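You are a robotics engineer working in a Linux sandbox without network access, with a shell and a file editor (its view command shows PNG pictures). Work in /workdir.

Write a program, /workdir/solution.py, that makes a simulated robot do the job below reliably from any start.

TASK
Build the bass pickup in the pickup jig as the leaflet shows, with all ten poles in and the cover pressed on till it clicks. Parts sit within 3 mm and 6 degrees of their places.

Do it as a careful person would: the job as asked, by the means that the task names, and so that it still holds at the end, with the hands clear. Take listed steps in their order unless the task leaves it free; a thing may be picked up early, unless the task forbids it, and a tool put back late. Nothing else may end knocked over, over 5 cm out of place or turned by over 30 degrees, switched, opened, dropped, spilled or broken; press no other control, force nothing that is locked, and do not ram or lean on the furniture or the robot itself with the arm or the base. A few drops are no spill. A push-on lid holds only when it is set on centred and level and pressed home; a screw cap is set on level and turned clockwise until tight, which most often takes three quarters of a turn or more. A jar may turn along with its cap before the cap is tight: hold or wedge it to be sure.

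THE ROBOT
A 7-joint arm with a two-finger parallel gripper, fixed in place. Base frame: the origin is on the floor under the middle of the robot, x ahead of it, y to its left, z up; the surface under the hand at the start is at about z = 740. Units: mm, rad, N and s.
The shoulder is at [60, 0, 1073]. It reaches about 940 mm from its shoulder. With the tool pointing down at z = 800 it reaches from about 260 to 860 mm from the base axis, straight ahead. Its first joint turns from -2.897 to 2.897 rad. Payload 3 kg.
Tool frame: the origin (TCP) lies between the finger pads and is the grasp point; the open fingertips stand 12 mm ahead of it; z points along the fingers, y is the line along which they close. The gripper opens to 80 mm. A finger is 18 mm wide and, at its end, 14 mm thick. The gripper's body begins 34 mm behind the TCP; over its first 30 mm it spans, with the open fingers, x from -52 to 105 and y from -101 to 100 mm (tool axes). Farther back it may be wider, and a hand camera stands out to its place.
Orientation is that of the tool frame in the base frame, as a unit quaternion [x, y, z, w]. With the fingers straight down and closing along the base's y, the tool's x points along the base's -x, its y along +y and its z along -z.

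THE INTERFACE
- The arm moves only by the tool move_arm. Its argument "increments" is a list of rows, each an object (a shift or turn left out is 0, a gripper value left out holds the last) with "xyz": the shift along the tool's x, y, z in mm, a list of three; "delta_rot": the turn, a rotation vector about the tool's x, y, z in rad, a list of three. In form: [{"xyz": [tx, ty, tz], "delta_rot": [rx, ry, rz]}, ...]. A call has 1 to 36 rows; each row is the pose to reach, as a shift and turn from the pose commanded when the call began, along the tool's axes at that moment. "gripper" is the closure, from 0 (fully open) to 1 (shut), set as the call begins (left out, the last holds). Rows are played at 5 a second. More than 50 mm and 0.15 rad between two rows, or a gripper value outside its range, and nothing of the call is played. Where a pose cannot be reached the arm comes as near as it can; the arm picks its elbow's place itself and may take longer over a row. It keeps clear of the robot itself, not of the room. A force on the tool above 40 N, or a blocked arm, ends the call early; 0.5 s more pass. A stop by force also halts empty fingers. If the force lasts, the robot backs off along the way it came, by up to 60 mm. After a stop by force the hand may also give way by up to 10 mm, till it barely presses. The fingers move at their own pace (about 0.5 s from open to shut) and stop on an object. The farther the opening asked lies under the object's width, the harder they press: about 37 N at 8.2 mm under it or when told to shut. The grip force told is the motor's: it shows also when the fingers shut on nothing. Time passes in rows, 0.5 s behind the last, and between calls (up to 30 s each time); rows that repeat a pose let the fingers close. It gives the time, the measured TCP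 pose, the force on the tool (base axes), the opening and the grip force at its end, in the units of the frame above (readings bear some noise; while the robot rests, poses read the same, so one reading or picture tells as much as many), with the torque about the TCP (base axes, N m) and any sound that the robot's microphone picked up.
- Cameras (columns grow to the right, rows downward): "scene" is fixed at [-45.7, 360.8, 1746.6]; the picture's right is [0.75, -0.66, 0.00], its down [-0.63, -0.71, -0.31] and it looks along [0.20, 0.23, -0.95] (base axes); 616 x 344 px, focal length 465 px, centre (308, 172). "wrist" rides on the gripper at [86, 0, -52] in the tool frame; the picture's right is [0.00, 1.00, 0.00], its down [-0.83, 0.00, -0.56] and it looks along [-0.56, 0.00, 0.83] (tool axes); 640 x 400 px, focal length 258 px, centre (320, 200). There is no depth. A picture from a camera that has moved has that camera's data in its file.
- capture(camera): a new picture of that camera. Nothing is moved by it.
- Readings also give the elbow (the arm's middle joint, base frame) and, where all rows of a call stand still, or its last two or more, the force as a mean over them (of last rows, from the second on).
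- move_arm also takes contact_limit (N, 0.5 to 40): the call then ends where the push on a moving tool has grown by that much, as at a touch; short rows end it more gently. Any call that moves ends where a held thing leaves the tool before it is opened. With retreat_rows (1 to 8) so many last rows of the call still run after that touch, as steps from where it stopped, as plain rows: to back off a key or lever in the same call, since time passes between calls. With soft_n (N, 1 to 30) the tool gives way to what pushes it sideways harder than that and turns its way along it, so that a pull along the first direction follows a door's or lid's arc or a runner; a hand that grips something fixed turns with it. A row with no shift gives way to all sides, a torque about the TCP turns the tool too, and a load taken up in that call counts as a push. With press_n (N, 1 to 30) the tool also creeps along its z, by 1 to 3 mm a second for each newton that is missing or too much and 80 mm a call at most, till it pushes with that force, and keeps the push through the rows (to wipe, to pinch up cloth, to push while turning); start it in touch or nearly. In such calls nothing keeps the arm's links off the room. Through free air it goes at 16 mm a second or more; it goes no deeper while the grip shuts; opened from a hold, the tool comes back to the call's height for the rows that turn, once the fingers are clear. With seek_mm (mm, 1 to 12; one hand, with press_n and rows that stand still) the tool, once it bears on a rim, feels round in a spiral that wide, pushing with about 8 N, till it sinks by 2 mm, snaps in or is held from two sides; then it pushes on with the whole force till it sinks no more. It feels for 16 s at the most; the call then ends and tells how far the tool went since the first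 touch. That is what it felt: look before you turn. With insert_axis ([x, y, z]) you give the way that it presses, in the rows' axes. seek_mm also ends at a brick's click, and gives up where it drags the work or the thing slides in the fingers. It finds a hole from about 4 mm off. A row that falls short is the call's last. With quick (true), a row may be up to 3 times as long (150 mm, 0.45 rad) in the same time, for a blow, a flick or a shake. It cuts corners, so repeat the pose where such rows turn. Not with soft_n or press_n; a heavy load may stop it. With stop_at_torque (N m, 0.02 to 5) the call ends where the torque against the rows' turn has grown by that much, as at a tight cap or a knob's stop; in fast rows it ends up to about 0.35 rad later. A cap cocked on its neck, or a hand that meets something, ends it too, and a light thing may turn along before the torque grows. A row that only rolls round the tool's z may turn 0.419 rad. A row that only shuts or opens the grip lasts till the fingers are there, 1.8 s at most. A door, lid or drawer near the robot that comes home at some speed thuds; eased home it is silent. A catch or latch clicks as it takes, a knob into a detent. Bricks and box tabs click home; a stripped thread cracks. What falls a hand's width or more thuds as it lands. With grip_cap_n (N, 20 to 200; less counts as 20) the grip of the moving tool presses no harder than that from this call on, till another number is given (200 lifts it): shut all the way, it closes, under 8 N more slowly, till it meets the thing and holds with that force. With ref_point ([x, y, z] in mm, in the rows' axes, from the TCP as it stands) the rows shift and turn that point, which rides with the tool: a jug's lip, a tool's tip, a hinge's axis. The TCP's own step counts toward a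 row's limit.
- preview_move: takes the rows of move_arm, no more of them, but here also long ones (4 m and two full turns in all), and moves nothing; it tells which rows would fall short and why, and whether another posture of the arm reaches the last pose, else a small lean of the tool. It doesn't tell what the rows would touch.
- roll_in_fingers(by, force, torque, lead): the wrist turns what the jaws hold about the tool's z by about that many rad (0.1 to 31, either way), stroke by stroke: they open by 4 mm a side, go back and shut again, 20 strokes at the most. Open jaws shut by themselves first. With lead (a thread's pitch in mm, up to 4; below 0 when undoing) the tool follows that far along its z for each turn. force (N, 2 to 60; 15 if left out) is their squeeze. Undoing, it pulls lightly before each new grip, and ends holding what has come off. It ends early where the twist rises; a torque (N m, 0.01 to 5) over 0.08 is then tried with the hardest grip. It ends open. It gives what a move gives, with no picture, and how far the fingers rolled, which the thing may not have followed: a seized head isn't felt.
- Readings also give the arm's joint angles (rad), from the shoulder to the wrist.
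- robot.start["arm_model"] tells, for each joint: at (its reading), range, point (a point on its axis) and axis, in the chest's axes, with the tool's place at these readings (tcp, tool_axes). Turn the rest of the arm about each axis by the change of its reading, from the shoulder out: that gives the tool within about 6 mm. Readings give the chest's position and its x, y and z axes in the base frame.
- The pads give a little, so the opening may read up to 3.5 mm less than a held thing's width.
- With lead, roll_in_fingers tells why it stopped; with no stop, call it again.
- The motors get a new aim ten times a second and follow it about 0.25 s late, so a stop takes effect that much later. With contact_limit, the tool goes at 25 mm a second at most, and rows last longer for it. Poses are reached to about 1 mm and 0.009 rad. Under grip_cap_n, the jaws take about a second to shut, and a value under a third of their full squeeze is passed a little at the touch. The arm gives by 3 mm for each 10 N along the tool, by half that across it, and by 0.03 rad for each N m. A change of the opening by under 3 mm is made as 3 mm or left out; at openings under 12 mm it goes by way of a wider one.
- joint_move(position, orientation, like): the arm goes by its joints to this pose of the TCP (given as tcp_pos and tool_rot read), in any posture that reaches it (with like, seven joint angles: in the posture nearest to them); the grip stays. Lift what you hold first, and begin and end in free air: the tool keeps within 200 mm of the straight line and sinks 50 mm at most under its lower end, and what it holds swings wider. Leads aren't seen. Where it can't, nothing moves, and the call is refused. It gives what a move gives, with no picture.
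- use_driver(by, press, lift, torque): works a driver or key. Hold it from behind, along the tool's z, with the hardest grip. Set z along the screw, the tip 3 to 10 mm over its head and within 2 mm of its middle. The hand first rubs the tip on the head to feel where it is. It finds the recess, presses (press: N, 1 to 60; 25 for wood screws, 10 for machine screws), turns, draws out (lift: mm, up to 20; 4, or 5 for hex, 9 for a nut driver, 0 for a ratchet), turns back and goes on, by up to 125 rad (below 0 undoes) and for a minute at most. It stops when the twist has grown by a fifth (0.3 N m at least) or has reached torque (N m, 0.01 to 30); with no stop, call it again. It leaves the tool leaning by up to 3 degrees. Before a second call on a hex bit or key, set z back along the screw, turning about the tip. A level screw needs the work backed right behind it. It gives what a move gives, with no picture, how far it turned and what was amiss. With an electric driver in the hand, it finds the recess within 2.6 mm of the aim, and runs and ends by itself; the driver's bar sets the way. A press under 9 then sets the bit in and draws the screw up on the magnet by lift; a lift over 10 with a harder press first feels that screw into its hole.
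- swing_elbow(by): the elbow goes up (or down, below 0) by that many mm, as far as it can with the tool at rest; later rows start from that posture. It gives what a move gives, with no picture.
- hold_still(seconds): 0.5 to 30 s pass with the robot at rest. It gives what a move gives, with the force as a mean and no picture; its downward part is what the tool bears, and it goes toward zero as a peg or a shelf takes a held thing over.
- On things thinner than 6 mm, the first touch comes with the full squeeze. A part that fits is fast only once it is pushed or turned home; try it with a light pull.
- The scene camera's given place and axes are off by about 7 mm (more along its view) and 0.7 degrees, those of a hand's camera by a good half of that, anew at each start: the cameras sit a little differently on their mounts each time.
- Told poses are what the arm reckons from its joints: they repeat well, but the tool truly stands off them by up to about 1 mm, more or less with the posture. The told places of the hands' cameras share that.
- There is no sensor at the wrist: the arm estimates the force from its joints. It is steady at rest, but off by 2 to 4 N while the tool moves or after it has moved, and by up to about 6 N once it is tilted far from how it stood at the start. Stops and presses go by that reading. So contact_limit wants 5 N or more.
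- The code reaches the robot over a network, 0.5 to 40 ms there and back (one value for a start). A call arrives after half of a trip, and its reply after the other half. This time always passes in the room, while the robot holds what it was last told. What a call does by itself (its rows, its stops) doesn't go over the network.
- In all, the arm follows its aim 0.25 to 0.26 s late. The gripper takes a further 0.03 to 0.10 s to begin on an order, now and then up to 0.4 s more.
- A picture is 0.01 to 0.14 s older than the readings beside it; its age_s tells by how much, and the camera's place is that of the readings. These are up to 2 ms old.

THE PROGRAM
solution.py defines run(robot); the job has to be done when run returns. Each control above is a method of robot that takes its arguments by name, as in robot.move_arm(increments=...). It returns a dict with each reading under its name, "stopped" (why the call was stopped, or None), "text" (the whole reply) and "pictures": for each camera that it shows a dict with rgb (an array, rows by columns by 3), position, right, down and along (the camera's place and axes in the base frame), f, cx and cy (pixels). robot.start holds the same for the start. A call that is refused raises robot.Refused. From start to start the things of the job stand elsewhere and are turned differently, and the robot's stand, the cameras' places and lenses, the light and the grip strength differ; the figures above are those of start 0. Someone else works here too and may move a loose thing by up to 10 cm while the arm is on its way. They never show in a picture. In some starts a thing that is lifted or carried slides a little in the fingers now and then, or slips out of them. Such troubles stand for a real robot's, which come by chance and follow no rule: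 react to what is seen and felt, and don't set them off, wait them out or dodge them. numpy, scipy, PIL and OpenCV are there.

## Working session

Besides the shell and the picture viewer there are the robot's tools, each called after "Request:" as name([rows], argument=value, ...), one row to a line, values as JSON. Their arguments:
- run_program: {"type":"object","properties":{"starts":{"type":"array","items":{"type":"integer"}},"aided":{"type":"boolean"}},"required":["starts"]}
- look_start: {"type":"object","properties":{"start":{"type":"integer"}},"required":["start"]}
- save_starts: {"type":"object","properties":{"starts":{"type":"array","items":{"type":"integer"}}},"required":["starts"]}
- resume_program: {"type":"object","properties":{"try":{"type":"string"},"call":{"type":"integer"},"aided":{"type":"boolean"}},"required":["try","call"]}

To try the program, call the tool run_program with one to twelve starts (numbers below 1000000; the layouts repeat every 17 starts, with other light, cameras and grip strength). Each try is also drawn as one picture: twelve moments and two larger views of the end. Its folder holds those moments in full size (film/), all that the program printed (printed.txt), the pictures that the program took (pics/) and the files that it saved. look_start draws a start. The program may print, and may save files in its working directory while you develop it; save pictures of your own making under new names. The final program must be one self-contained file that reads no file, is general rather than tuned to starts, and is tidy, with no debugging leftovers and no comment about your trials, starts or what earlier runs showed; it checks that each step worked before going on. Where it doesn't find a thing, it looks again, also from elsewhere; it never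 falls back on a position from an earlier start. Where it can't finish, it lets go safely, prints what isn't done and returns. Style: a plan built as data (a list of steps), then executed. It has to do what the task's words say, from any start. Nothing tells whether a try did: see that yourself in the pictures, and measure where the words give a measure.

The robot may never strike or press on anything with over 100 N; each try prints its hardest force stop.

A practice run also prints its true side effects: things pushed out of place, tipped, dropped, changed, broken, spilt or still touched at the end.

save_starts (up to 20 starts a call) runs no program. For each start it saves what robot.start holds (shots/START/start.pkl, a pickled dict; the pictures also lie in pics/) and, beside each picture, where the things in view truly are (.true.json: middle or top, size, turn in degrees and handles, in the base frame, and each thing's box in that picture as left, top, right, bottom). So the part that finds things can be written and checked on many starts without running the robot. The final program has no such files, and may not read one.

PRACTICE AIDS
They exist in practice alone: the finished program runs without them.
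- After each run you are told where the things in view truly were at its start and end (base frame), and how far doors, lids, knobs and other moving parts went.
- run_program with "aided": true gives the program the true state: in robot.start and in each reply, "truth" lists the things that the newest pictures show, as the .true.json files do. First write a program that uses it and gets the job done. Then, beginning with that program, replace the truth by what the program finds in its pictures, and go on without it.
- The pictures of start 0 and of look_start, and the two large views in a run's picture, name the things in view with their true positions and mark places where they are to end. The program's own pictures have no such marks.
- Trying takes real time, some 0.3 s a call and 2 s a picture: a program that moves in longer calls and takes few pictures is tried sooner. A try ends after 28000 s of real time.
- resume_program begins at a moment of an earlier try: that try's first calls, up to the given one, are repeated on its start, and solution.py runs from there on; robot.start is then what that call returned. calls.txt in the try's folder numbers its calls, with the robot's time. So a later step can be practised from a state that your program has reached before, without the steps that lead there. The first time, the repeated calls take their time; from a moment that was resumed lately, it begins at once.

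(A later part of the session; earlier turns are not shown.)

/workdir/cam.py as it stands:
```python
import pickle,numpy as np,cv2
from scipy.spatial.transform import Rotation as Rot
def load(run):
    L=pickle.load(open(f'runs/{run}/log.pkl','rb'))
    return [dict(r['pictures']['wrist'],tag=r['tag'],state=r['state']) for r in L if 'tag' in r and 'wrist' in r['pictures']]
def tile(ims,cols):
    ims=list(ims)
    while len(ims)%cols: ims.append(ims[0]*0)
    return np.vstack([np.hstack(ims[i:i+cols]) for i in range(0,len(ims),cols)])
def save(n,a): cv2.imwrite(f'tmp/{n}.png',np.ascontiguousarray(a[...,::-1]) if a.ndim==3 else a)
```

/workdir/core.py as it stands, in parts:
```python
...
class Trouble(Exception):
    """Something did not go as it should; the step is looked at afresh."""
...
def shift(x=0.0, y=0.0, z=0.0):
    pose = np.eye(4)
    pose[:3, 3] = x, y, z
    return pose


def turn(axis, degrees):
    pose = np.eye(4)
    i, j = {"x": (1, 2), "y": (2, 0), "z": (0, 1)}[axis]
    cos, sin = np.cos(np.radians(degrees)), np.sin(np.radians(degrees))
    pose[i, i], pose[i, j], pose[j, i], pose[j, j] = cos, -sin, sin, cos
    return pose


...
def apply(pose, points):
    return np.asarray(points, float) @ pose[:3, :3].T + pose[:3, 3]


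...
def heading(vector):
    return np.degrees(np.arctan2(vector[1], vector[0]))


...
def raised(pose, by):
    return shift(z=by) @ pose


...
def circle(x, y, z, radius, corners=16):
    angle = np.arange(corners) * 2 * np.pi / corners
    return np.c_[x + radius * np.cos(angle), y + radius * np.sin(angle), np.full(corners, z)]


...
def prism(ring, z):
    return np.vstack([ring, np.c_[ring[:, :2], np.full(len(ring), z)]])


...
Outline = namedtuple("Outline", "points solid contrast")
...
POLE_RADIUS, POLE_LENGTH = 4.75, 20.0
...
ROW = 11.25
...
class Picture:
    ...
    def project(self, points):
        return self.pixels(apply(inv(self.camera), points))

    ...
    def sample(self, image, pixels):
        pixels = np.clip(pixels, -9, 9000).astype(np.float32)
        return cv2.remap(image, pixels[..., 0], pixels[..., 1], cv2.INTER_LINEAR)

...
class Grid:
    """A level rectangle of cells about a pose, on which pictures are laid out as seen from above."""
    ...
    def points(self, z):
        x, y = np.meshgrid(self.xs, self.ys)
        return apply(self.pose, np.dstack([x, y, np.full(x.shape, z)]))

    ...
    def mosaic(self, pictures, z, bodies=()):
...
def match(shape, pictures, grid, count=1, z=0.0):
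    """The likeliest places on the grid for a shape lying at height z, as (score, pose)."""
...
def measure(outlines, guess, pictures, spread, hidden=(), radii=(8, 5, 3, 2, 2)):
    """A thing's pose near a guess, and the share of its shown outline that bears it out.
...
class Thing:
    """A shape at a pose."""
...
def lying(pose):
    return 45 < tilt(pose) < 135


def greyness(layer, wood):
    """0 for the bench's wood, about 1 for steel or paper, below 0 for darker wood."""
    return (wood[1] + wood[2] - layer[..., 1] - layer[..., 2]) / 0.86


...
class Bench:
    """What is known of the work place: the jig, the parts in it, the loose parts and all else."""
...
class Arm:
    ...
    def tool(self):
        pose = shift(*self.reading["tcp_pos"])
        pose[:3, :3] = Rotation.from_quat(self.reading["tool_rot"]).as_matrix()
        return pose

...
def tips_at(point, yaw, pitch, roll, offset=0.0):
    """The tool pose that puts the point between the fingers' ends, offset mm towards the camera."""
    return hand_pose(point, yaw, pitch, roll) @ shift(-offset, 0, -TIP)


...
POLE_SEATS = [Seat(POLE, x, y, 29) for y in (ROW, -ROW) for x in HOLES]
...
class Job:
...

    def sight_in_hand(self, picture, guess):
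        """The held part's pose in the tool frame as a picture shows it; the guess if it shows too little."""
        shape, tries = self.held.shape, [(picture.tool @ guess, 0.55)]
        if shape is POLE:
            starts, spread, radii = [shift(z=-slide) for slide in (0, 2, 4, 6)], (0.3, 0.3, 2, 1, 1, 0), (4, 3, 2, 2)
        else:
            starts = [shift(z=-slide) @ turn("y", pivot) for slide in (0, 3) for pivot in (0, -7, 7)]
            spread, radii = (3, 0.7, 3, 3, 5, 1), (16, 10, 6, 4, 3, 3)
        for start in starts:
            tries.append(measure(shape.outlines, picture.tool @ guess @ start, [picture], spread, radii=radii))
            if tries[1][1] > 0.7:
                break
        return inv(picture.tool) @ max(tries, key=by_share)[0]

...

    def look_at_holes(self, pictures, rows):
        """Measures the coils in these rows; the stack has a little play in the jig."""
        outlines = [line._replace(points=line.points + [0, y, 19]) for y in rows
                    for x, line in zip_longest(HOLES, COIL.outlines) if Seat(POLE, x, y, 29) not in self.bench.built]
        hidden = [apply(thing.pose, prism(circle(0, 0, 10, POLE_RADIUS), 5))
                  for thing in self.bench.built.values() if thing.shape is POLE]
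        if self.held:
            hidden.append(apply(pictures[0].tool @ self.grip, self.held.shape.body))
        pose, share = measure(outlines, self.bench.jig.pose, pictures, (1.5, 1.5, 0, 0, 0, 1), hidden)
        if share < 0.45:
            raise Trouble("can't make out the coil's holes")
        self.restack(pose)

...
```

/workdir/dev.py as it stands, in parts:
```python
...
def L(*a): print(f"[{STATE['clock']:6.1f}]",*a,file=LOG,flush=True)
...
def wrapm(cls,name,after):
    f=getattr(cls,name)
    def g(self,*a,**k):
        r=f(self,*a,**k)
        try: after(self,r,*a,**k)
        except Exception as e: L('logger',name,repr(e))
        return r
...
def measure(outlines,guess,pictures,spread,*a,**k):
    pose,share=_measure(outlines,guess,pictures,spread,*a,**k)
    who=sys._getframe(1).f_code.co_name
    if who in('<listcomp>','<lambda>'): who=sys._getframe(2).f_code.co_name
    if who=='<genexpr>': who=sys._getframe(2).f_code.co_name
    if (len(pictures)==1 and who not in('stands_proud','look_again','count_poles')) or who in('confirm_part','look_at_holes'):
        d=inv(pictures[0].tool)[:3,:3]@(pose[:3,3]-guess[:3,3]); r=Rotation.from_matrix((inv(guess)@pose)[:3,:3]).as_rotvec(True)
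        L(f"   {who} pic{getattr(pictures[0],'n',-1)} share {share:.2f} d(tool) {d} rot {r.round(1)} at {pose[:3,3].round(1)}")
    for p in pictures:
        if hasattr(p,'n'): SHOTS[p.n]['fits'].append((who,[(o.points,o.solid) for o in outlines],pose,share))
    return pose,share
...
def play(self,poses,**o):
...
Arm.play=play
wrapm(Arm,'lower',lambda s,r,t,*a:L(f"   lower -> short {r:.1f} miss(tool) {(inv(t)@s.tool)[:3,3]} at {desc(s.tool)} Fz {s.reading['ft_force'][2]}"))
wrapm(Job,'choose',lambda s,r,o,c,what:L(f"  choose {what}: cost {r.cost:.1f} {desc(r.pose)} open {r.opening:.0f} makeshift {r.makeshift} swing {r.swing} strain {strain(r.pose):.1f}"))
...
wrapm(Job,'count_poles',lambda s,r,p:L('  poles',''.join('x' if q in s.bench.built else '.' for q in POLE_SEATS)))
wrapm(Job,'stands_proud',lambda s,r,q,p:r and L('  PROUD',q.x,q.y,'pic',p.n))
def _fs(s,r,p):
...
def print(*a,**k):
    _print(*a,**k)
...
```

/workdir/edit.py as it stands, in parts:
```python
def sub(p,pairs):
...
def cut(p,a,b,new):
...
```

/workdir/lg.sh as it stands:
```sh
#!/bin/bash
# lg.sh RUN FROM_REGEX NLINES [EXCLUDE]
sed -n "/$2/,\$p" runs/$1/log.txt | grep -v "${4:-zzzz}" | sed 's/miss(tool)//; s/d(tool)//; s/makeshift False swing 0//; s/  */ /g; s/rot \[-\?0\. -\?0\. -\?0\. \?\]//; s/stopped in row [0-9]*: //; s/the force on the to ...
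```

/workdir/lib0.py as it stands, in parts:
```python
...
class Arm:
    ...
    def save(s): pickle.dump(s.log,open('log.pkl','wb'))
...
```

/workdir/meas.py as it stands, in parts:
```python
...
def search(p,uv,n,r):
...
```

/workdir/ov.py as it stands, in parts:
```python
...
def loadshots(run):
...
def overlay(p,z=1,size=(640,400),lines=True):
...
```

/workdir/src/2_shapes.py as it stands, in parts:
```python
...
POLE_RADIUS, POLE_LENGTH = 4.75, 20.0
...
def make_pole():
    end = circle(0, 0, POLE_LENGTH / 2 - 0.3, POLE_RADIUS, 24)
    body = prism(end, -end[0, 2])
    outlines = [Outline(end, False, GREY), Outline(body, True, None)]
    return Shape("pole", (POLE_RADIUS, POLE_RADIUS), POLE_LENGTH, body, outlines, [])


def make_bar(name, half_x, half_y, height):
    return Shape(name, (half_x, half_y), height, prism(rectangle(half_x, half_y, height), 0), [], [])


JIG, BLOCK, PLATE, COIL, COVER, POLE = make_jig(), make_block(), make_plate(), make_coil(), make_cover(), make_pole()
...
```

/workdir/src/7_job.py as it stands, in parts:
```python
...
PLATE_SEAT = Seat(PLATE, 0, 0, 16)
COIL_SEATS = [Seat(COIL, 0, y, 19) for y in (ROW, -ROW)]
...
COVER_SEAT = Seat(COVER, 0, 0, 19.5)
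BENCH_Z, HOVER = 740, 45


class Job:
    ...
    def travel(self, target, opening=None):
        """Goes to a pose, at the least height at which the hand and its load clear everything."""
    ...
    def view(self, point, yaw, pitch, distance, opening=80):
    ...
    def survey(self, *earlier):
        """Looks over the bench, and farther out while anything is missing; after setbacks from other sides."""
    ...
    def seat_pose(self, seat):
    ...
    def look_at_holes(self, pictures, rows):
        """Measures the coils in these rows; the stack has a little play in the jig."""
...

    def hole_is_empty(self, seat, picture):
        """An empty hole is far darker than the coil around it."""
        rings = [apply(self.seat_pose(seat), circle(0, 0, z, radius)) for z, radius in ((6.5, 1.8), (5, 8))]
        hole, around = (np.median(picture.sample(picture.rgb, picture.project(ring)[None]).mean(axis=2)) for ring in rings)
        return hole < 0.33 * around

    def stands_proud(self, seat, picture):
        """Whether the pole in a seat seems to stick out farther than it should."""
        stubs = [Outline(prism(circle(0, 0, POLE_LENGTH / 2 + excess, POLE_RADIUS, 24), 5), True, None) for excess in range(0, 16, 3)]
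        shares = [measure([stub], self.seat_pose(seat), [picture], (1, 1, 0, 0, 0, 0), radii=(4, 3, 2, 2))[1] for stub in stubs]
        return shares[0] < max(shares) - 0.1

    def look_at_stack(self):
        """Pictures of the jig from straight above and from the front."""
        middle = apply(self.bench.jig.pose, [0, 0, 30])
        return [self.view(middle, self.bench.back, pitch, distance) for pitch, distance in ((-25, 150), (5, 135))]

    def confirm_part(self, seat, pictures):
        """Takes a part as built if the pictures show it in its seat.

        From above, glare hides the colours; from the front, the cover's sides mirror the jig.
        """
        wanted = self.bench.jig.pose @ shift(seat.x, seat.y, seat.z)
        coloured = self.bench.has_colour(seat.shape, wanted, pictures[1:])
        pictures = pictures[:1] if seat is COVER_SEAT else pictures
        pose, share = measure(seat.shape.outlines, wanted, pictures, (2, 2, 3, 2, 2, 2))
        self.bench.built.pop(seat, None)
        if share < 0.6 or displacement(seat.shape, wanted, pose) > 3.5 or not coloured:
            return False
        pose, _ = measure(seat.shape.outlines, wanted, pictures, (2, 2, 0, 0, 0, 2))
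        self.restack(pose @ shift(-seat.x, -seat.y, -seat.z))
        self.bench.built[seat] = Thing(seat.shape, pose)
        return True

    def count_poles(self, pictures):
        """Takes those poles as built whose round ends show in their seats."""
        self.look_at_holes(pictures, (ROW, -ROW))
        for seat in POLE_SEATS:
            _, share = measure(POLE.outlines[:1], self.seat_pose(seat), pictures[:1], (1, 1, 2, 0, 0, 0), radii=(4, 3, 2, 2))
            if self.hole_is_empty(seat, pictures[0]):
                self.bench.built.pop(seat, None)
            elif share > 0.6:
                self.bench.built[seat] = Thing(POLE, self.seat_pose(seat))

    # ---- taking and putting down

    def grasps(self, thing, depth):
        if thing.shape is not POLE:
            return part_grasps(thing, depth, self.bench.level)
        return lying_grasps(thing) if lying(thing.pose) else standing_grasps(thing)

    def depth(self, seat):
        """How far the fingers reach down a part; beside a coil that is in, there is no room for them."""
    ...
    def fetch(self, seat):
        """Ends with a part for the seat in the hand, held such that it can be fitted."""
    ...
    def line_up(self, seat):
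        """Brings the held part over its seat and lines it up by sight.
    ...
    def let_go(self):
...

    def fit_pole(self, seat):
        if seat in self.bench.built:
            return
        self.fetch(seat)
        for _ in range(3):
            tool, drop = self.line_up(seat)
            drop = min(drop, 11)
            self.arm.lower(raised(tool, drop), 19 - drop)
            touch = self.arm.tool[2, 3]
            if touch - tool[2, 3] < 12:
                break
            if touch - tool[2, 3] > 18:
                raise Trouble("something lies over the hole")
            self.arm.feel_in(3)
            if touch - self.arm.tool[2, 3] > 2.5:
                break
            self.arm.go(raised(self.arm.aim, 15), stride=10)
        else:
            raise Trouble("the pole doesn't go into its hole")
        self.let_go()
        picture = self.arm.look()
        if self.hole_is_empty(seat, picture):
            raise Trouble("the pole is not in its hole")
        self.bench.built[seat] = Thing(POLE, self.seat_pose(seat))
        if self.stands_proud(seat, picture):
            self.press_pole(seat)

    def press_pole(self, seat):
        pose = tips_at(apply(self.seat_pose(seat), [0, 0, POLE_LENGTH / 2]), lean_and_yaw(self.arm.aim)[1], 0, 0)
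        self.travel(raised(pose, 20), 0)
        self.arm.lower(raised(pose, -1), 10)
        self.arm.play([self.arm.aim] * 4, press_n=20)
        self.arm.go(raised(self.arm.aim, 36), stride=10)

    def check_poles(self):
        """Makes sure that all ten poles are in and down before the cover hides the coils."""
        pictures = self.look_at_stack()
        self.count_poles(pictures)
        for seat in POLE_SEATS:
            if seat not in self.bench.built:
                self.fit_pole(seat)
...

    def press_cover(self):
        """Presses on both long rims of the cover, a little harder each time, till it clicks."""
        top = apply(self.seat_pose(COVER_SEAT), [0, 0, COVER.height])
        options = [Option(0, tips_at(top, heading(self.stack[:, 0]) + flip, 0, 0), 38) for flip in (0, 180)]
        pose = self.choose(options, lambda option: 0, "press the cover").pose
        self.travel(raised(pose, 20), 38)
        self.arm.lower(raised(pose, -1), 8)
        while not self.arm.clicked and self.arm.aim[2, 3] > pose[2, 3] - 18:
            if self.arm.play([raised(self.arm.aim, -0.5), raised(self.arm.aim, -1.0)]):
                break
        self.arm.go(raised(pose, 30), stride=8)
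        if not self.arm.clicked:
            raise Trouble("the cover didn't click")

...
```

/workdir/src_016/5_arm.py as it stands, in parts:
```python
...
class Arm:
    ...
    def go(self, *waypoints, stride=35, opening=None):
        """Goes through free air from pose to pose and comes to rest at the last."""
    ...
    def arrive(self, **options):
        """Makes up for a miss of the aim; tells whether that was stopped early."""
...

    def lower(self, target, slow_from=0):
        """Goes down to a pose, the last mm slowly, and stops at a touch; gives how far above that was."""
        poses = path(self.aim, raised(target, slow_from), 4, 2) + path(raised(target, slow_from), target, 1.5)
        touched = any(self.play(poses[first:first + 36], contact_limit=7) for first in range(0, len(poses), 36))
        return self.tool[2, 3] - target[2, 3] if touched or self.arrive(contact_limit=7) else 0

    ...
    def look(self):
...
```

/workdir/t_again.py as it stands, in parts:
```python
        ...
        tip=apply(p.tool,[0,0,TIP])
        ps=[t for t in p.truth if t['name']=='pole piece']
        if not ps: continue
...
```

View /workdir/tmp/a.png

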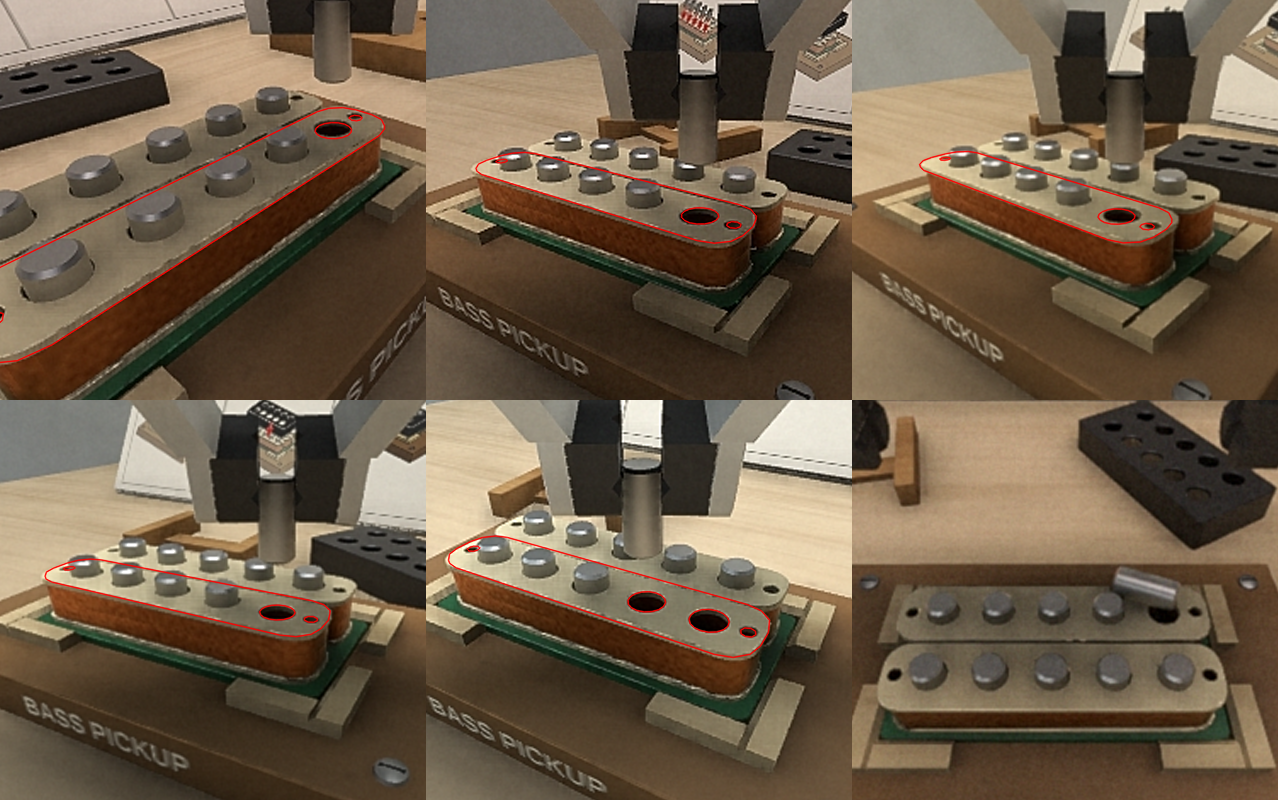

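```bash
cd /workdir && W=200 ./lg.sh 018_start48 'STEP put in pole 5' 40 'arrive' | sed -n '/STEP put in pole 6/q;p'; echo; W=200 ./lg.sh 018_start48 'STEP put in pole 2' 20 'arrive' | sed -n '/STEP put in pole 3/q;p' | tail -5; python - <<'E'
from ov import *
import re
P=loadshots('018_start48'); L=open('runs/018_start48/log.txt').read(); a=L.index('STEP put in pole 5'); ns=sorted(set(map(int,re.findall(r'pic(\d+)',L[a:L.index('STEP put in pole 6')]))))
ns.append(ns[-1]+1); print(ns); ims=[]
for n in ns[1:]:
    p=P[n]; p.fits=[f for f in p.fits if f[0] in('sight_in_hand','look_at_holes')][:9]
    ims.append(overlay(p,2.2,size=(320,400)) if p.fits else overlay(p,1.5,size=(320,400)))
save('a',tile(ims,4))
E
```

```text
[262.8] STEP put in pole 5 [1. 0.6 -0.3 1.9 0.3 0.7 1.4]
[262.8] choose take the pole: cost 0.4 [724.7 316.6 765.1] yaw-48 p0.0 r0.0 open 20 
[265.9] look_again pic44 share 0.79 [0.42 0.25 -0. ] at [724.6 317.1 750.3] tilt 0
[270.1] lower -> short 0.0 [-0.57 -0.26 -0.54] at [724.8 316.5 765.6] yaw-48 p0.0 r-0.1 Fz 1.9
[272.4] grip: [725.3 317.3 765.4] yaw-48 p-0.0 r0.0 w8.2 F[-0.8 1.6 2.8] []
[272.4] sight_in_hand pic45 share 0.54 [-0.01 0.04 -0.6 ] rot [0.1 -0. 0. ] at [725.1 317.5 750.9]
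[272.4] sight_in_hand pic45 share 0.19 [0.03 0.06 1.46] rot [0. -0. -0.] at [725.1 317.6 746.8]
[272.4] sight_in_hand pic45 share 0.14 [-0. 0.05 0.13]  at [725.1 317.6 746.1]
[272.4] sight_in_hand pic45 share 0.20 [-0. 0.07 -0.8 ] rot [0.1 0. 0. ] at [725.2 317.6 745.1]
[273.8] choose fit the pole: cost 0.4 [530. 411.3 784.4] yaw-43 p0.0 r0.0 open 15 
[277.4] sight_in_hand pic46 share 0.76 [-0.02 0.02 -0.79] rot [0. -0. -0.] at [529.5 411.2 798.9]
[277.4] follow_slide grip [0.31 0. 15.14] truth-est (tool) [-1.94 0.18 0.16]
[277.4] look_at_holes pic46 share 0.88 [1.1 -0.99 0. ] rot [0. 0. 0.1] at [497.1 428.6 740.3]
[277.4] lined up [530. 411.6 784.4] yaw-43 p0.0 r0.0 drop 3.0 grip [0.31 0. 15.14]
[279.8] <genexpr>: [530.7 411.3 799.3] yaw-43 p0.0 r-0.1 w8.5 F[0.4 -0.7 2.2] touch a []
[279.8] lower -> short 11.9 [-0.71 0.28 -11.9 ] at [530.7 411.3 799.3] yaw-43 p0.0 r-0.1 Fz 2.2
[288.5] feel_in: [528.8 406.6 798.6] yaw-43 p0.0 r1.1 w8.5 F[-0.5 1.7 -1.2] it sank and bears again, or is held from t ['the tool went since the first touch: [-2.0, -5.1, -0.7]']
[289.6] choose fit the pole: cost 0.4 [530. 411.6 784.4] yaw-43 p0.0 r0.0 open 16 
[291.8] sight_in_hand pic47 share 0.42 [-0.01 -0.14 -0.58] rot [-0.1 0.3 -0. ] at [529.8 411.9 798.4]
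[291.8] sight_in_hand pic47 share 0.27 [0.02 -0.12 1.75] rot [-0.1 0.1 -0. ] at [529.7 412. 794.1]
[291.8] sight_in_hand pic47 share 0.31 [-0.01 -0.11 -0.06] rot [-0.1 0.1 0. ] at [529.8 412. 793.9]
[291.8] sight_in_hand pic47 share 0.21 [-0.01 -0.09 -0.24]  at [529.8 412. 792.1]
[291.8] follow_slide grip [0.31 0. 15.14] truth-est (tool) [-2.96 -0.04 -1.15]
[291.8] look_at_holes pic47 share 0.95 [-0.17 -0.98 -0. ] rot [0. 0. -0.1] at [498. 427.7 740.3]
[291.8] lined up [530.9 410.6 784.4] yaw-43 p0.0 r0.0 drop 3.0 grip [0.31 0. 15.14]
[294.6] <genexpr>: [531.1 411. 797.3] yaw-43 p-0.1 r-0.0 w8.5 F[-0.7 2. 1.1] touch []
[294.6] lower -> short 9.9 [0.09 0.4 -9.9 ] at [531.1 411. 797.3] yaw-43 p-0.1 r-0.0 Fz 1.1
[311.7] feel_in: [530. 410.2 794.5] yaw-43 p0.3 r-0.0 w8.5 F[-0.4 -0.5 7.1] ['the tool went since the first touch: [-1.6, -1.0, -2.6]']

[194.4] look_at_holes pic34 share 0.98 [0.69 0.75 0. ]  at [498.5 429.6 740.3]
[194.4] lined up [494.1 450. 784. ] yaw-43 p0.0 r-0.0 drop 3.5 grip [-0.12 -0. 14.74]
[197.0] <genexpr>: [494.4 450.4 798. ] yaw-43 p0.1 r0.0 w8.5 F[0.3 1.2 -1.4] touch []
[197.0] lower -> short 10.5 [0.04 0.55 -10.5 ] at [494.4 450.4 798. ] yaw-43 p0.1 r0.0 Fz -1.4
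[214.7] feel_in: [492. 448.3 786.7] yaw-45 p0.4 r0.0 w8.5 F[3.9 1.3 9.1] ['the tool went since the first touch: [-2.3, -2.3, 0.0]']
[44, 45, 46, 47, 48]
```

View /workdir/tmp/a.png

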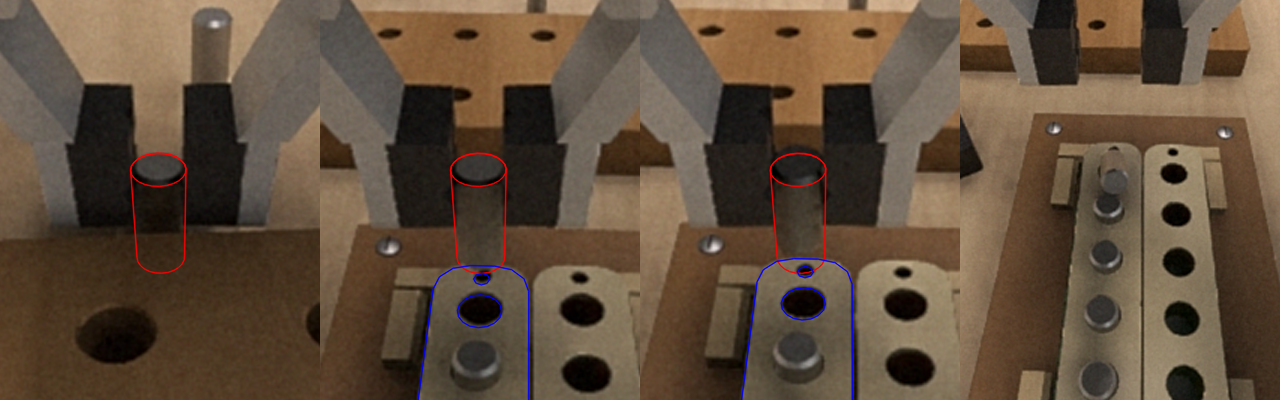

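```bash
cd /workdir && python - <<'E'
import re,glob,numpy as np
num=lambda s:np.array(re.findall(r'-?\d+\.?\d*',s),float)
ok=[]
for d in sorted(glob.glob('runs/01[78]_*')):
    t=open(d+'/log.txt').read()
    for st in t.split('STEP ')[1:]:
        if not st.startswith('put in'): continue
        L=st.split('\n'); k=[i for i,l in enumerate(L) if 'lined up' in l]
        if not k: continue
        k=k[0]; tool=num(L[k].split('lined up')[1]); yaw=tool[3]; drop=tool[6]
        te=[num(l.split('(tool)')[1]) for l in L[:k] if 'truth-est' in l][-1]
        lo=[l for l in L[k:] if 'lower ->' in l][0]; v=num(lo.split('short')[1]); short=v[0]
        fe=[l for l in L[k:k+6] if 'feel_in' in l]
        if short>0:
            s=''
            if fe:
                w=num(fe[0].split('touch:')[1]); c,sn=np.cos(np.radians(yaw)),np.sin(np.radians(yaw))
                s=np.round([-(c*w[0]+sn*w[1]),-sn*w[0]+c*w[1],w[2]],1)
            print(d[5:],st[12:14],'h',round(short+min(drop,11),1),'drop',drop,'pitch',tool[4],'miss',v[1:3],'te',te,'seek',s)
        else: ok.append((*v[1:3],*te))
ok=np.array(ok); print(len(ok),ok.mean(0).round(2),ok.std(0).round(2))
E
```

```text
017_start21 5  h 14.1 drop 3.0 pitch 0.0 miss [ 0.07 -0.66] te [-1.59  0.29 -0.93] seek [2.8 2.1 0.2]
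017_start21 7  h 7.3 drop 3.0 pitch 0.0 miss [ 0.19 -0.49] te [-1.06 -0.36 -0.63] seek 
017_start21 10 h 14.7 drop 7.5 pitch 0.0 miss [-0.02  0.58] te [-1.52  0.5  -1.13] seek [-0.1 -1.7  0.1]
017_start24 2  h 13.7 drop 3.5 pitch 0.0 miss [-0.52  0.12] te [ 1.32 -0.5   0.42] seek [ 1.  -3.3  0.2]
017_start24 6  h 14.0 drop 3.0 pitch 0.0 miss [-0.12  0.25] te [0.51 0.31 0.6 ] seek [  0.6  -0.2 -11.6]
017_start28 1  h 14.8 drop 2.5 pitch 0.0 miss [-0.63  0.24] te [-1.15  0.8  -0.72] seek [0.1 0.2 0. ]
017_start28 8  h 14.2 drop 2.5 pitch 0.0 miss [-0.69 -0.36] te [-2.57 -0.09 -0.33] seek [ 3.2 -1.   0.1]
018_start36 8  h 14.3 drop 6.5 pitch 8.0 miss [-1.26 -0.08] te [-1.15 -0.11  0.62] seek [ 0.3  0.2 -2.7]
018_start39 6  h 14.4 drop 3.5 pitch 8.0 miss [-1.3   0.53] te [-0.85 -0.33 -0.33] seek [  0.1  -0.1 -11.7]
018_start39 7  h 14.5 drop 6.5 pitch 8.0 miss [-1.66  0.  ] te [-0.79  0.1   0.06] seek [ 0.8 -0.1 -8.4]
018_start40 1  h 14.0 drop 3.0 pitch 0.0 miss [-0.09  0.43] te [-0.37  1.05  0.04] seek [ 2.2 -1.8  0. ]
018_start40 5  h 14.2 drop 3.0 pitch 0.0 miss [0.13 0.14] te [ 0.46  0.39 -0.16] seek [  0.6  -0.2 -11.5]
018_start40 10 h 14.1 drop 9.0 pitch 0.0 miss [-0.25  0.62] te [-0.15  0.63 -0.56] seek [ 0.7 -0.4 -0.1]
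018_start42 7  h 13.7 drop 3.5 pitch 0.0 miss [0.08 0.33] te [-0.06 -0.59 -1.05] seek [ 0.4 -3.8  0.2]
018_start42 8  h 14.2 drop 3.0 pitch 0.0 miss [-0.38 -0.03] te [-0.48 -0.98 -0.45] seek [  0.2  -0.2 -11.5]
018_start42 9  h 14.7 drop 3.0 pitch 0.0 miss [-0.16  0.33] te [-1.02 -0.02 -0.15] seek [ -0.3  -0.1 -11.8]
018_start42 10 h 7.6 drop 3.0 pitch 0.0 miss [-0.36  0.04] te [-0.7  -0.22 -0.45] seek 
018_start43 7  h 7.3 drop 3.0 pitch 0.0 miss [0.36 0.61] te [-0.96  0.11 -0.3 ] seek 
018_start47 4  h 13.7 drop 3.5 pitch 0.0 miss [-0.16  0.19] te [-0.74  0.58 -0.34] seek [ 1.3 -2.2  0. ]
018_start47 8  h 14.5 drop 6.5 pitch 8.0 miss [-1.43 -0.83] te [-0.63  0.39 -0.16] seek [0.9 2.8 0.1]
018_start48 1  h 15.2 drop 3.5 pitch 0.0 miss [-0.03 -0.13] te [-0.55 -0.41  0.76] seek [  1.    0.2 -12. ]
018_start48 2  h 14.0 drop 3.5 pitch 0.0 miss [0.04 0.55] te [-1.21 -0.14  0.16] seek [ 0.1 -3.3  0. ]
018_start48 5  h 14.9 drop 3.0 pitch 0.0 miss [-0.71  0.28] te [-1.94  0.18  0.16] seek [-2.  -5.1 -0.7]
018_start49 3  h 14.0 drop 3.0 pitch 0.0 miss [ 0.01 -0.52] te [-0.8  -0.31 -0.25] seek [  0.    0.9 -11.8]
018_start49 4  h 14.5 drop 3.0 pitch 0.0 miss [ 0.05 -0.9 ] te [-0.57 -0.13 -0.24] seek [ -0.   -0.3 -12. ]
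018_start50 1  h 14.9 drop 3.5 pitch 0.0 miss [-0.02 -0.52] te [-1.51 -0.51 -0.41] seek [  3.4   1.8 -11.7]
018_start50 8  h 7.8 drop 4.0 pitch 0.0 miss [-0.52  0.32] te [-1.32  0.3   0.19] seek 
018_start50 9  h 6.7 drop 2.5 pitch 0.0 miss [-0.58  0.54] te [-1.7  -0.38 -0.4 ] seek 
018_start50 10 h 15.4 drop 5.5 pitch 16.0 miss [-2.98  0.07] te [-1.09 -0.26  0.11] seek [  2.3  -0.2 -10.1]
121 [-0.02 -0.   -0.37  0.01 -0.21] [0.31 0.32 0.64 0.46 0.44]
```

```bash
cd /workdir && W=170 ./lg.sh 018_start43 'STEP set the cover' 9 'arrive'; W=170 ./lg.sh 018_start46 'STEP lay' 13 'arrive'; grep -B3 "not where" runs/018_start36/log.txt runs/018_start47/log.txt | cut -c20-170; grep -h -B2 -A1 PROUD runs/018_start4[02]/log.txt | cut -c1-150;  grep -h -B1 "passed its" runs/018_start42/log.txt | cut -c1-170
```

```text
[428.3] STEP set the cover on [1.3 0.5 0.2 2. -0.2 0.5 0.1]
[428.3] choose take the cover: cost 0.2 [93.2 443.6 758.9] yaw4 p0.0 r0.0 open 64 
[433.2] look_again pic71 share 1.00 [-0.6 -0.18 0.7 ] at [93.9 443.5 738.9] tilt 0
[437.4] lower -> short 0.0 [-0.56 0.14 -0.41] at [94.4 443.7 758.6] yaw4 p-0.2 r0.1 Fz 2.5
[440.8] grip: [94.5 443.7 758.6] yaw4 p-0.2 r0.1 w0.0 F[1.2 -0.3 2.6] []
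[440.8] PRINT set the cover on: the fingers closed to 0.0 mm instead of 50
[451.2] wrong colour cover [100.22 604.48 759.09]
[451.2] confirm_part pic72 share 0.44 [0.3 -2.16 0.69] rot [-0.4 0.1 0. ] at [102.4 603.9 758.6]
[468.3] survey [('pole ', 280, 630, 740), ('cover', 152, 493, 740)]
[49.6] STEP lay the baseplate in the jig [1. 1. 0.3 1. -0.3 1.2 0.4]
[49.6] choose take the baseplate: cost 4.0 [528.2 665.9 762.6] yaw122 p16.0 r-2.9 open 64 strain 0.7
[64.3] look_again pic13 share 0.92 [-0.13 0.29 0.62] at [526.5 669.2 753.4] tilt 0
[68.4] lower -> short 0.0 [-0.33 -0.47 0.38] at [528. 666.6 761.8] yaw122 p16.0 r-2.8 Fz 1.0
[70.3] grip: [528.2 666.4 761.8] yaw122 p16.0 r-2.8 w48.6 F[-1.1 -1. 0.6] []
[70.3] sight_in_hand pic14 share 0.99 [-0.79 0.2 -0.06] rot [-0.2 -0.3 -0.2] at [526.4 670. 753.6]
[71.7] choose fit the baseplate: cost 1.1 [500.4 495.8 764.4] yaw134 p16.0 r-2.9 open 56 
[74.7] sight_in_hand pic15 share 1.00 [0.16 0.04 -0.14] rot [0.1 0.1 -0. ] at [497.8 498.6 786.7]
[74.7] follow_slide grip [-0.79 -0.16 9.01] truth-est (tool) [-0.88 0.35 -3.02]
[74.7] lined up [500.4 495.8 764.4] yaw134 p16.0 r-2.9 drop 8.5 grip [-0.79 -0.16 9.01]
[74.7] PRINT lay the baseplate in the jig: held like this, the baseplate can't be set low enough
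[76.3] choose put the baseplate down: cost 2.4 [219. 582.9 757.3] yaw165 p16.0 r-3.0 open 61 
[83.7] lower -> short 0.0 [0. -0.03 -0.56] at [219.1 582.9 756.3] yaw165 p15.8 r-2.8 Fz 1.9
g.txt-[ 195.2]    lower -> short 0.0 miss(tool) [-0.04  0.75 -0.09] at [ 617.2 -129.8  786.9] yaw-92 p-0.0 r0.0 Fz 0.0
g.txt-[ 197.8] STEP put in pole 3 [ 0.1  0.5 -0.3  2.1  0.3  0.6  1.2]
g.txt-[ 197.8]   choose take the pole: cost 0.0 [ 571.7 -285.   782.8] yaw-90 p0.0 r0.0 open 20 makeshift False swing 0 strain 0.0
g.txt:[ 201.6] PRINT put in pole 3: the pole is not where it was

g.txt-[ 473.8]   poles xxxxxxxxxx
g.txt-[ 473.8] STEP set the cover on [ 1.2  0.5  0.2  2.  -0.2  0.5 -0. ]
g.txt-[ 473.8]   choose take the cover: cost 0.5 [198.8 718.3 759.2] yaw151 p0.0 r0.0 open 64 makeshift False swing 0 strain 0.0
g.txt:[ 477.8] PRINT set the cover on: the cover is not where it was
[ 206.2]    arrive: [515.8 424.1 818. ] yaw-38 p-0.0 r0.0 w16.4 F[ 0.1  0.6 -1.8]  []
[ 207.5]    arrive: [516.5 424.8 822.2] yaw-38 p-0.0 r0.0 w16.4 F[ 1.3  0.  -1.4]  []
[ 207.5]   PROUD -35.0 11.25 pic 31
[ 212.8]    <genexpr>: [518.3 424.3 791.1] yaw-38 p-0.0 r0.0 w0.0 F[ 0.1 -0.1 -0.8] stopped in row 10: the force on the tool changed by as much  []
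--
[ 507.1]    arrive: [550.5 358.3 823.3] yaw17 p-0.0 r0.5 w16.4 F[ 0.9  0.7 -3.3]  []
[ 508.2]    arrive: [550.9 359.  826.4] yaw16 p-0.0 r0.5 w16.4 F[ 0.  -0.4 -1.4]  []
[ 508.2]   PROUD 35.0 -11.25 pic 78
[ 512.8]    lower -> short 0.0 miss(tool) [-0.76  0.39 -0.86] at [552.1 360.1 790.9] yaw16 p-0.0 r-0.2 Fz 2.8
--
[ 310.6]    lower -> short 10.2 miss(tool) [  0.08   0.33 -10.2 ] at [595.3 -81.5 797. ] yaw-50 p0.2 r-0.1 Fz 1.5
[ 317.2]    feel_in: [592.3 -83.6 786.5] yaw-50 p0.5 r0.8 w8.4 F[1.6 1.4 1.6] stopped in row 2: it sank and bears again, or is held from t ['the tool 
[ 320.1]   PROUD -17.5 -11.25 pic 56
[ 324.8]    lower -> short 0.0 miss(tool) [-0.22 -0.15 -1.35] at [595.1 -82.  791.3] yaw-50 p-0.3 r0.0 Fz 3.5
[  99.2]    lower -> short 0.0 miss(tool) [ 0.45  0.17 -1.28] at [605.4 -99.7 768.7] yaw90 p0.2 r-0.0 Fz 2.9
[ 100.1]    release: [605.2 -99.7 768.7] yaw90 p0.2 r0.0 w55.5 F[-0.4 -0.8 -0.1] stopped in row 1: the force on the tool passed its limit at  []
```

```bash
cd /workdir && cat > t4.py <<'E'
from ov import *
import glob,re
R={}
def add(k,v): R.setdefault(k,[]).append(v)
def stub(ex): return Outline(prism(circle(0,0,9.5+ex,POLE_RADIUS,24),5),True,None)
def top(ex,c,r=4.4): return Outline(circle(0,0,9.9+ex,r,24),False,c)
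def feats(p,pose):
    def ratio(z,r):
        h,a=(np.median(p.sample(p.rgb,p.project(apply(pose,circle(0,0,zz,rr)))[None]).mean(axis=2)) for zz,rr in ((z,r),(5,8)))
        return h/a
    m=lambda o:measure(o,pose,[p],(1,1,0,0,0,0),radii=(4,3,2,2))[1]
    s=[m([stub(e),top(e,None)]) for e in range(0,16,3)]
    return [ratio(6.5,1.8),ratio(4.6,2.2),m([stub(0)]),m([top(0,None)]),s[0],s[0]-max(s[1:])]
for d in sorted(glob.glob('runs/018_*')):
    P=loadshots(d[5:]); t=open(d+'/log.txt').read()
    for st in t.split('STEP ')[1:]:
        m=re.match(r'put in pole (\d+)',st)
        ns=[int(n) for n in re.findall(r'look_at_holes pic(\d+)',st) if P[int(n)].who=='line_up']
        if m and ns:
            seat=POLE_SEATS[int(m.group(1))-1]; n=ns[-1]
            pose=[f for f in P[n].fits if f[0]=='look_at_holes'][0][2]@shift(seat.x,seat.y,seat.z)
            bad=d.endswith('48') and m.group(1)=='5'
            add('empty',feats(P[n],pose)); add('bad' if bad else 'in',feats(P[n+1],pose))
            if len(ns)>1 and not bad: add('empty',feats(P[ns[0]],pose))
        if st.startswith('check the poles') or st.startswith('set coil 2'):
            ns=re.findall(r'(?:look_at_holes|confirm_part) pic(\d+)',st); n=int(ns[-1]); f=P[n].fits
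            stack=[x for x in f if x[0]=='look_at_holes'][0][2] if st[0]=='c' else f[-1][2]@shift(0,ROW,-19)
            for i,seat in enumerate(POLE_SEATS):
                k='bad' if d.endswith('48') and i==4 and st[0]=='c' else 'in' if st[0]=='c' else 'empty'
                for j in (0,1): add(k+'VF'[j],feats(P[n+j],stack@shift(seat.x,seat.y,seat.z)))
np.set_printoptions(precision=2,suppress=True)
print('ratio6.5 ratio4.6 stub top both margin')
for k in sorted(R):
    v=np.array(R[k]); print(k,len(v),*(np.percentile(v,[0,3,50,97,100],axis=0) if len(v)>1 else v))
E
python t4.py
```

```text
ratio6.5 ratio4.6 stub top both margin
bad 1 [0.98 0.87 0.62 0.67 0.67 0.18]
badF 1 [ 0.21  0.05  0.79  0.5   0.64 -0.05]
badV 1 [0.6  0.56 0.86 0.53 0.68 0.07]
empty 127 [ 0.04  0.03  0.46  0.1   0.3  -0.33] [ 0.05  0.04  0.48  0.1   0.32 -0.23] [ 0.08  0.06  0.54  0.26  0.41 -0.1 ] [0.31 0.08 0.71 0.59 0.64 0.08] [0.4  0.09 0.81 0.79 0.69 0.13]
emptyF 120 [ 0.03  0.03  0.46  0.09  0.3  -0.27] [ 0.04  0.03  0.5   0.09  0.32 -0.23] [ 0.06  0.05  0.54  0.23  0.4  -0.15] [0.08 0.07 0.61 0.43 0.5  0.  ] [0.09 0.08 0.65 0.55 0.57 0.07]
emptyV 120 [ 0.12  0.12  0.57  0.57  0.76 -0.12] [ 0.14  0.15  0.63  0.6   0.8  -0.1 ] [0.24 0.24 1.   0.74 0.89 0.06] [0.3  0.3  1.   1.   1.   0.38] [0.31 0.31 1.   1.   1.   0.44]
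in 119 [ 0.65  0.48  0.33  0.06  0.26 -0.22] [0.74 0.55 0.69 0.58 0.69 0.11] [0.96 0.73 0.92 0.95 0.93 0.33] [1.24 0.99 1.   1.   1.   0.49] [1.33 1.18 1.   1.   1.   0.53]
inF 119 [0.76 0.59 0.71 0.64 0.69 0.11] [0.81 0.6  0.81 0.7  0.8  0.19] [0.94 0.84 0.92 0.94 0.93 0.35] [1.1  1.   1.   1.   1.   0.45] [1.2  1.05 1.   1.   1.   0.45]
inV 119 [ 0.73  0.73  0.57  0.55  0.45 -0.33] [ 0.97  0.93  0.69  0.58  0.62 -0.18] [ 1.31  1.31  0.86  0.7   0.76 -0.03] [1.52 1.52 1.   0.97 0.95 0.15] [1.56 1.56 1.   1.   0.98 0.18]
```

```bash
cd /workdir && python - <<'E'
from edit import *
sub('src/2_shapes.py',[('''    end = circle(0, 0, POLE_LENGTH / 2 - 0.3, POLE_RADIUS, 24)
    body = prism(end, -end[0, 2])''','''    end = circle(0, 0, POLE_LENGTH / 2 - 0.6, POLE_RADIUS, 24)
    body = prism(end, 0.3 - POLE_LENGTH / 2)'''),
('''def make_bar(''','''def stub(excess):
    """The outlines of what shows of a pole in a coil, if it sticks out by that much too far."""
    top = POLE_LENGTH / 2 + excess
    return [Outline(prism(circle(0, 0, top - 0.5, POLE_RADIUS, 24), 5), True, None),
            Outline(circle(0, 0, top, POLE_RADIUS - 0.35, 24), False, None)]


def make_bar(''')])
sub('src/5_arm.py',[('def lower(self, target, slow_from=0):','def lower(self, target, slow_from, force=7):'),
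('''poses[first:first + 36], contact_limit=7) for first in range(0, len(poses), 36))
        return self.tool[2, 3] - target[2, 3] if touched or self.arrive(contact_limit=7) else 0''',
'''poses[first:first + 36], contact_limit=force) for first in range(0, len(poses), 36))
        return self.tool[2, 3] - target[2, 3] if touched or self.arrive(contact_limit=force) else 0''')])
cut('src/7_job.py','    def hole_is_empty','    def confirm_part','''    def hole_is_empty(self, seat, picture):
        """An empty hole is far darker than the coil around it."""
        rings = [apply(self.seat_pose(seat), circle(0, 0, 4.8, radius)) for radius in (2.2, 8)]
        hole, around = (np.median(picture.sample(picture.rgb, picture.project(ring)[None]).mean(axis=2)) for ring in rings)
        return hole < 0.3 * around

    def pole_excess(self, seat, picture):
        """By how much the pole in a seat sticks out too far; None if no pole stands there."""
        shares = {excess: measure(stub(excess), self.seat_pose(seat), [picture], (1, 1, 0, 0, 0, 0), radii=(4, 3, 2, 2))[1]
                  for excess in range(0, 16, 3)}
        excess = max(shares, key=shares.get)
        return excess if shares[excess] > 0.7 and not self.hole_is_empty(seat, picture) else None

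    def look_at_stack(self):
        """Pictures of the jig from straight above and from the front; after setbacks from other sides."""
        middle = apply(self.bench.jig.pose, [0, 0, 30])
        yaw = self.bench.back + self.random.uniform(-25, 25) * (self.setbacks > 1)
        return [self.view(middle, yaw, pitch, distance) for pitch, distance in ((-25, 150), (5, 135))]

''')
cut('src/7_job.py','    def count_poles','    # ---- taking and putting','''    def count_poles(self, pictures):
        self.look_at_holes(pictures, (ROW, -ROW))
        for seat in POLE_SEATS:
            self.bench.built.pop(seat, None)
            if (excess := self.pole_excess(seat, pictures[1])) is not None:
                self.bench.built[seat] = Thing(POLE, raised(self.seat_pose(seat), excess))

''')
cut('src/7_job.py','    def fit_pole','    def press_cover','''    def fit_pole(self, seat):
        if seat not in self.bench.built:
            self.insert_pole(seat)
        if self.bench.built[seat].pose[2, 3] > self.seat_pose(seat)[2, 3] + 1:
            self.press_pole(seat)

    def insert_pole(self, seat):
        """Where the pole meets the rim, it is lifted and tried a little aside: rubbing would tip it in the fingers."""
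        self.fetch(seat)
        tool, drop = self.line_up(seat)
        drop = min(drop, 10)
        for aside in PROBES:
            target = shift(*apply(turn("z", heading(tool[:, 0])), [*aside, drop])) @ tool
            height = drop + self.arm.lower(target, 19 - drop, force=11)
            if height < 11:
                break
            if height > 18:
                raise Trouble("something lies over the hole")
            self.arm.go(raised(self.arm.aim, 4))
        else:
            raise Trouble("the pole doesn't go into its hole")
        self.let_go()
        self.bench.built[seat] = Thing(POLE, self.seat_pose(seat))
        if self.pole_excess(seat, self.arm.look()) != 0:
            self.count_poles(self.look_at_stack())
        if seat not in self.bench.built:
            raise Trouble("the pole is not in its hole")

    def press_pole(self, seat):
        pose = tips_at(apply(self.seat_pose(seat), [0, 0, POLE_LENGTH / 2]), self.bench.back, 0, 0)
        self.travel(raised(pose, 25), 0)
        self.arm.lower(raised(pose, -1), 16)
        self.arm.play([self.arm.aim] * 10, press_n=25)
        self.arm.go(raised(self.arm.aim, 36), stride=10)
        self.count_poles(self.look_at_stack())

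    def check_poles(self):
        """Makes sure that all ten poles are in and down before the cover hides the coils."""
        self.count_poles(self.look_at_stack())
        for seat in POLE_SEATS:
            self.fit_pole(seat)
        if any(seat not in self.bench.built or self.is_proud(seat) for seat in POLE_SEATS):
            raise Trouble("not all poles are down in their holes")

''')
sub('src/7_job.py',[('''        if self.bench.built[seat].pose[2, 3] > self.seat_pose(seat)[2, 3] + 1:
            self.press_pole(seat)
''','''        if self.is_proud(seat):
            self.press_pole(seat)
'''),
('''    # ---- taking and putting down''','''    def is_proud(self, seat):
        return self.bench.built[seat].pose[2, 3] > self.seat_pose(seat)[2, 3] + 1

    # ---- taking and putting down'''),
('''BENCH_Z, HOVER = 740, 45
''','''BENCH_Z, HOVER = 740, 45
PROBES = [(0, 0), (1, 0), (-1, 0), (0, 1), (0, -1), (2, 0), (-2, 0), (1.2, 1), (-1.2, -1), (1.2, -1), (-1.2, 1), (3, 0), (-3, 0)]
''')])
sub('dev.py',[("wrapm(Job,'stands_proud',lambda s,r,q,p:r and L('  PROUD',q.x,q.y,'pic',p.n))","wrapm(Job,'pole_excess',lambda s,r,q,p:(r or (r is None and sys._getframe(2).f_code.co_name=='insert_pole')) and L('  PROUD',r,q.x,q.y,'pic',p.n))"),
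("who not in('stands_proud',","who not in('pole_excess',"),("if who in('<listcomp>','<lambda>')","if who in('<listcomp>','<lambda>','<dictcomp>')"),
("lambda s,r,t,*a:L(f\"   lower","lambda s,r,t,*a,**k:L(f\"   lower")])
E
./build.sh dev.py; cat > t5.py <<'E'
from ov import *
import re
P=loadshots('018_start48'); t=open('runs/018_start48/log.txt').read()
n=int(re.search(r'confirm_part pic(\d+)',t[t.index('PRINT set the cover'):]).group(1)); print(n,[p.who for p in P[n:n+9]])
print([(x['centre'],x['yaw'],x['tilt']) for x in P[n].truth if x['name']=='pole piece' and x['tilt']>10])
j=re.findall(r'jig \[(.*?)\] (\S+)',t)[-1]; jig=shift(*map(float,j[0].split()))@turn('z',float(j[1])-90)
b=Bench(jig)
for s in [PLATE_SEAT]+COIL_SEATS+POLE_SEATS:
    if s is not POLE_SEATS[4]: b.built[s]=Thing(s.shape,jig@shift(s.x,s.y,s.z))
b.survey(P[n:n+8],440,320); print([(x.shape.name,x.pose[:3,3].round(1),lying(x.pose),heading(x.pose[:,2])) for x in b.loose])
g=Grid(jig,70,45,.25); ims=[]
for pics in ([P[n]],[P[n+1]],P[n+2:n+8]):
    m=g.mosaic(pics,41); ims.append((np.clip(greyness(m,b.wood),0,1.3)*190).astype(np.uint8)[::-1,:,None].repeat(3,2))
    q=pics[len(pics)//2+(len(pics)>1)]; ims.append(q.sample(q.raw,q.project(g.points(41)))[::-1])
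save('a',cv2.resize(tile(ims[::2]+ims[1::2],3),None,fx=.75,fy=.75))
E
python t5.py
```

```text
77 ['view', 'view', 'view', 'view', 'view', 'view', 'view', 'view', 'pick']
[([528.0, 411.0, 779.0], 16.0, 90)]
[('pole block', array([643.3, 319. , 739.5]), np.False_, np.float64(0.0)), ('cover', array([315.4, 499.7, 740.3]), np.False_, np.float64(0.0))]
```

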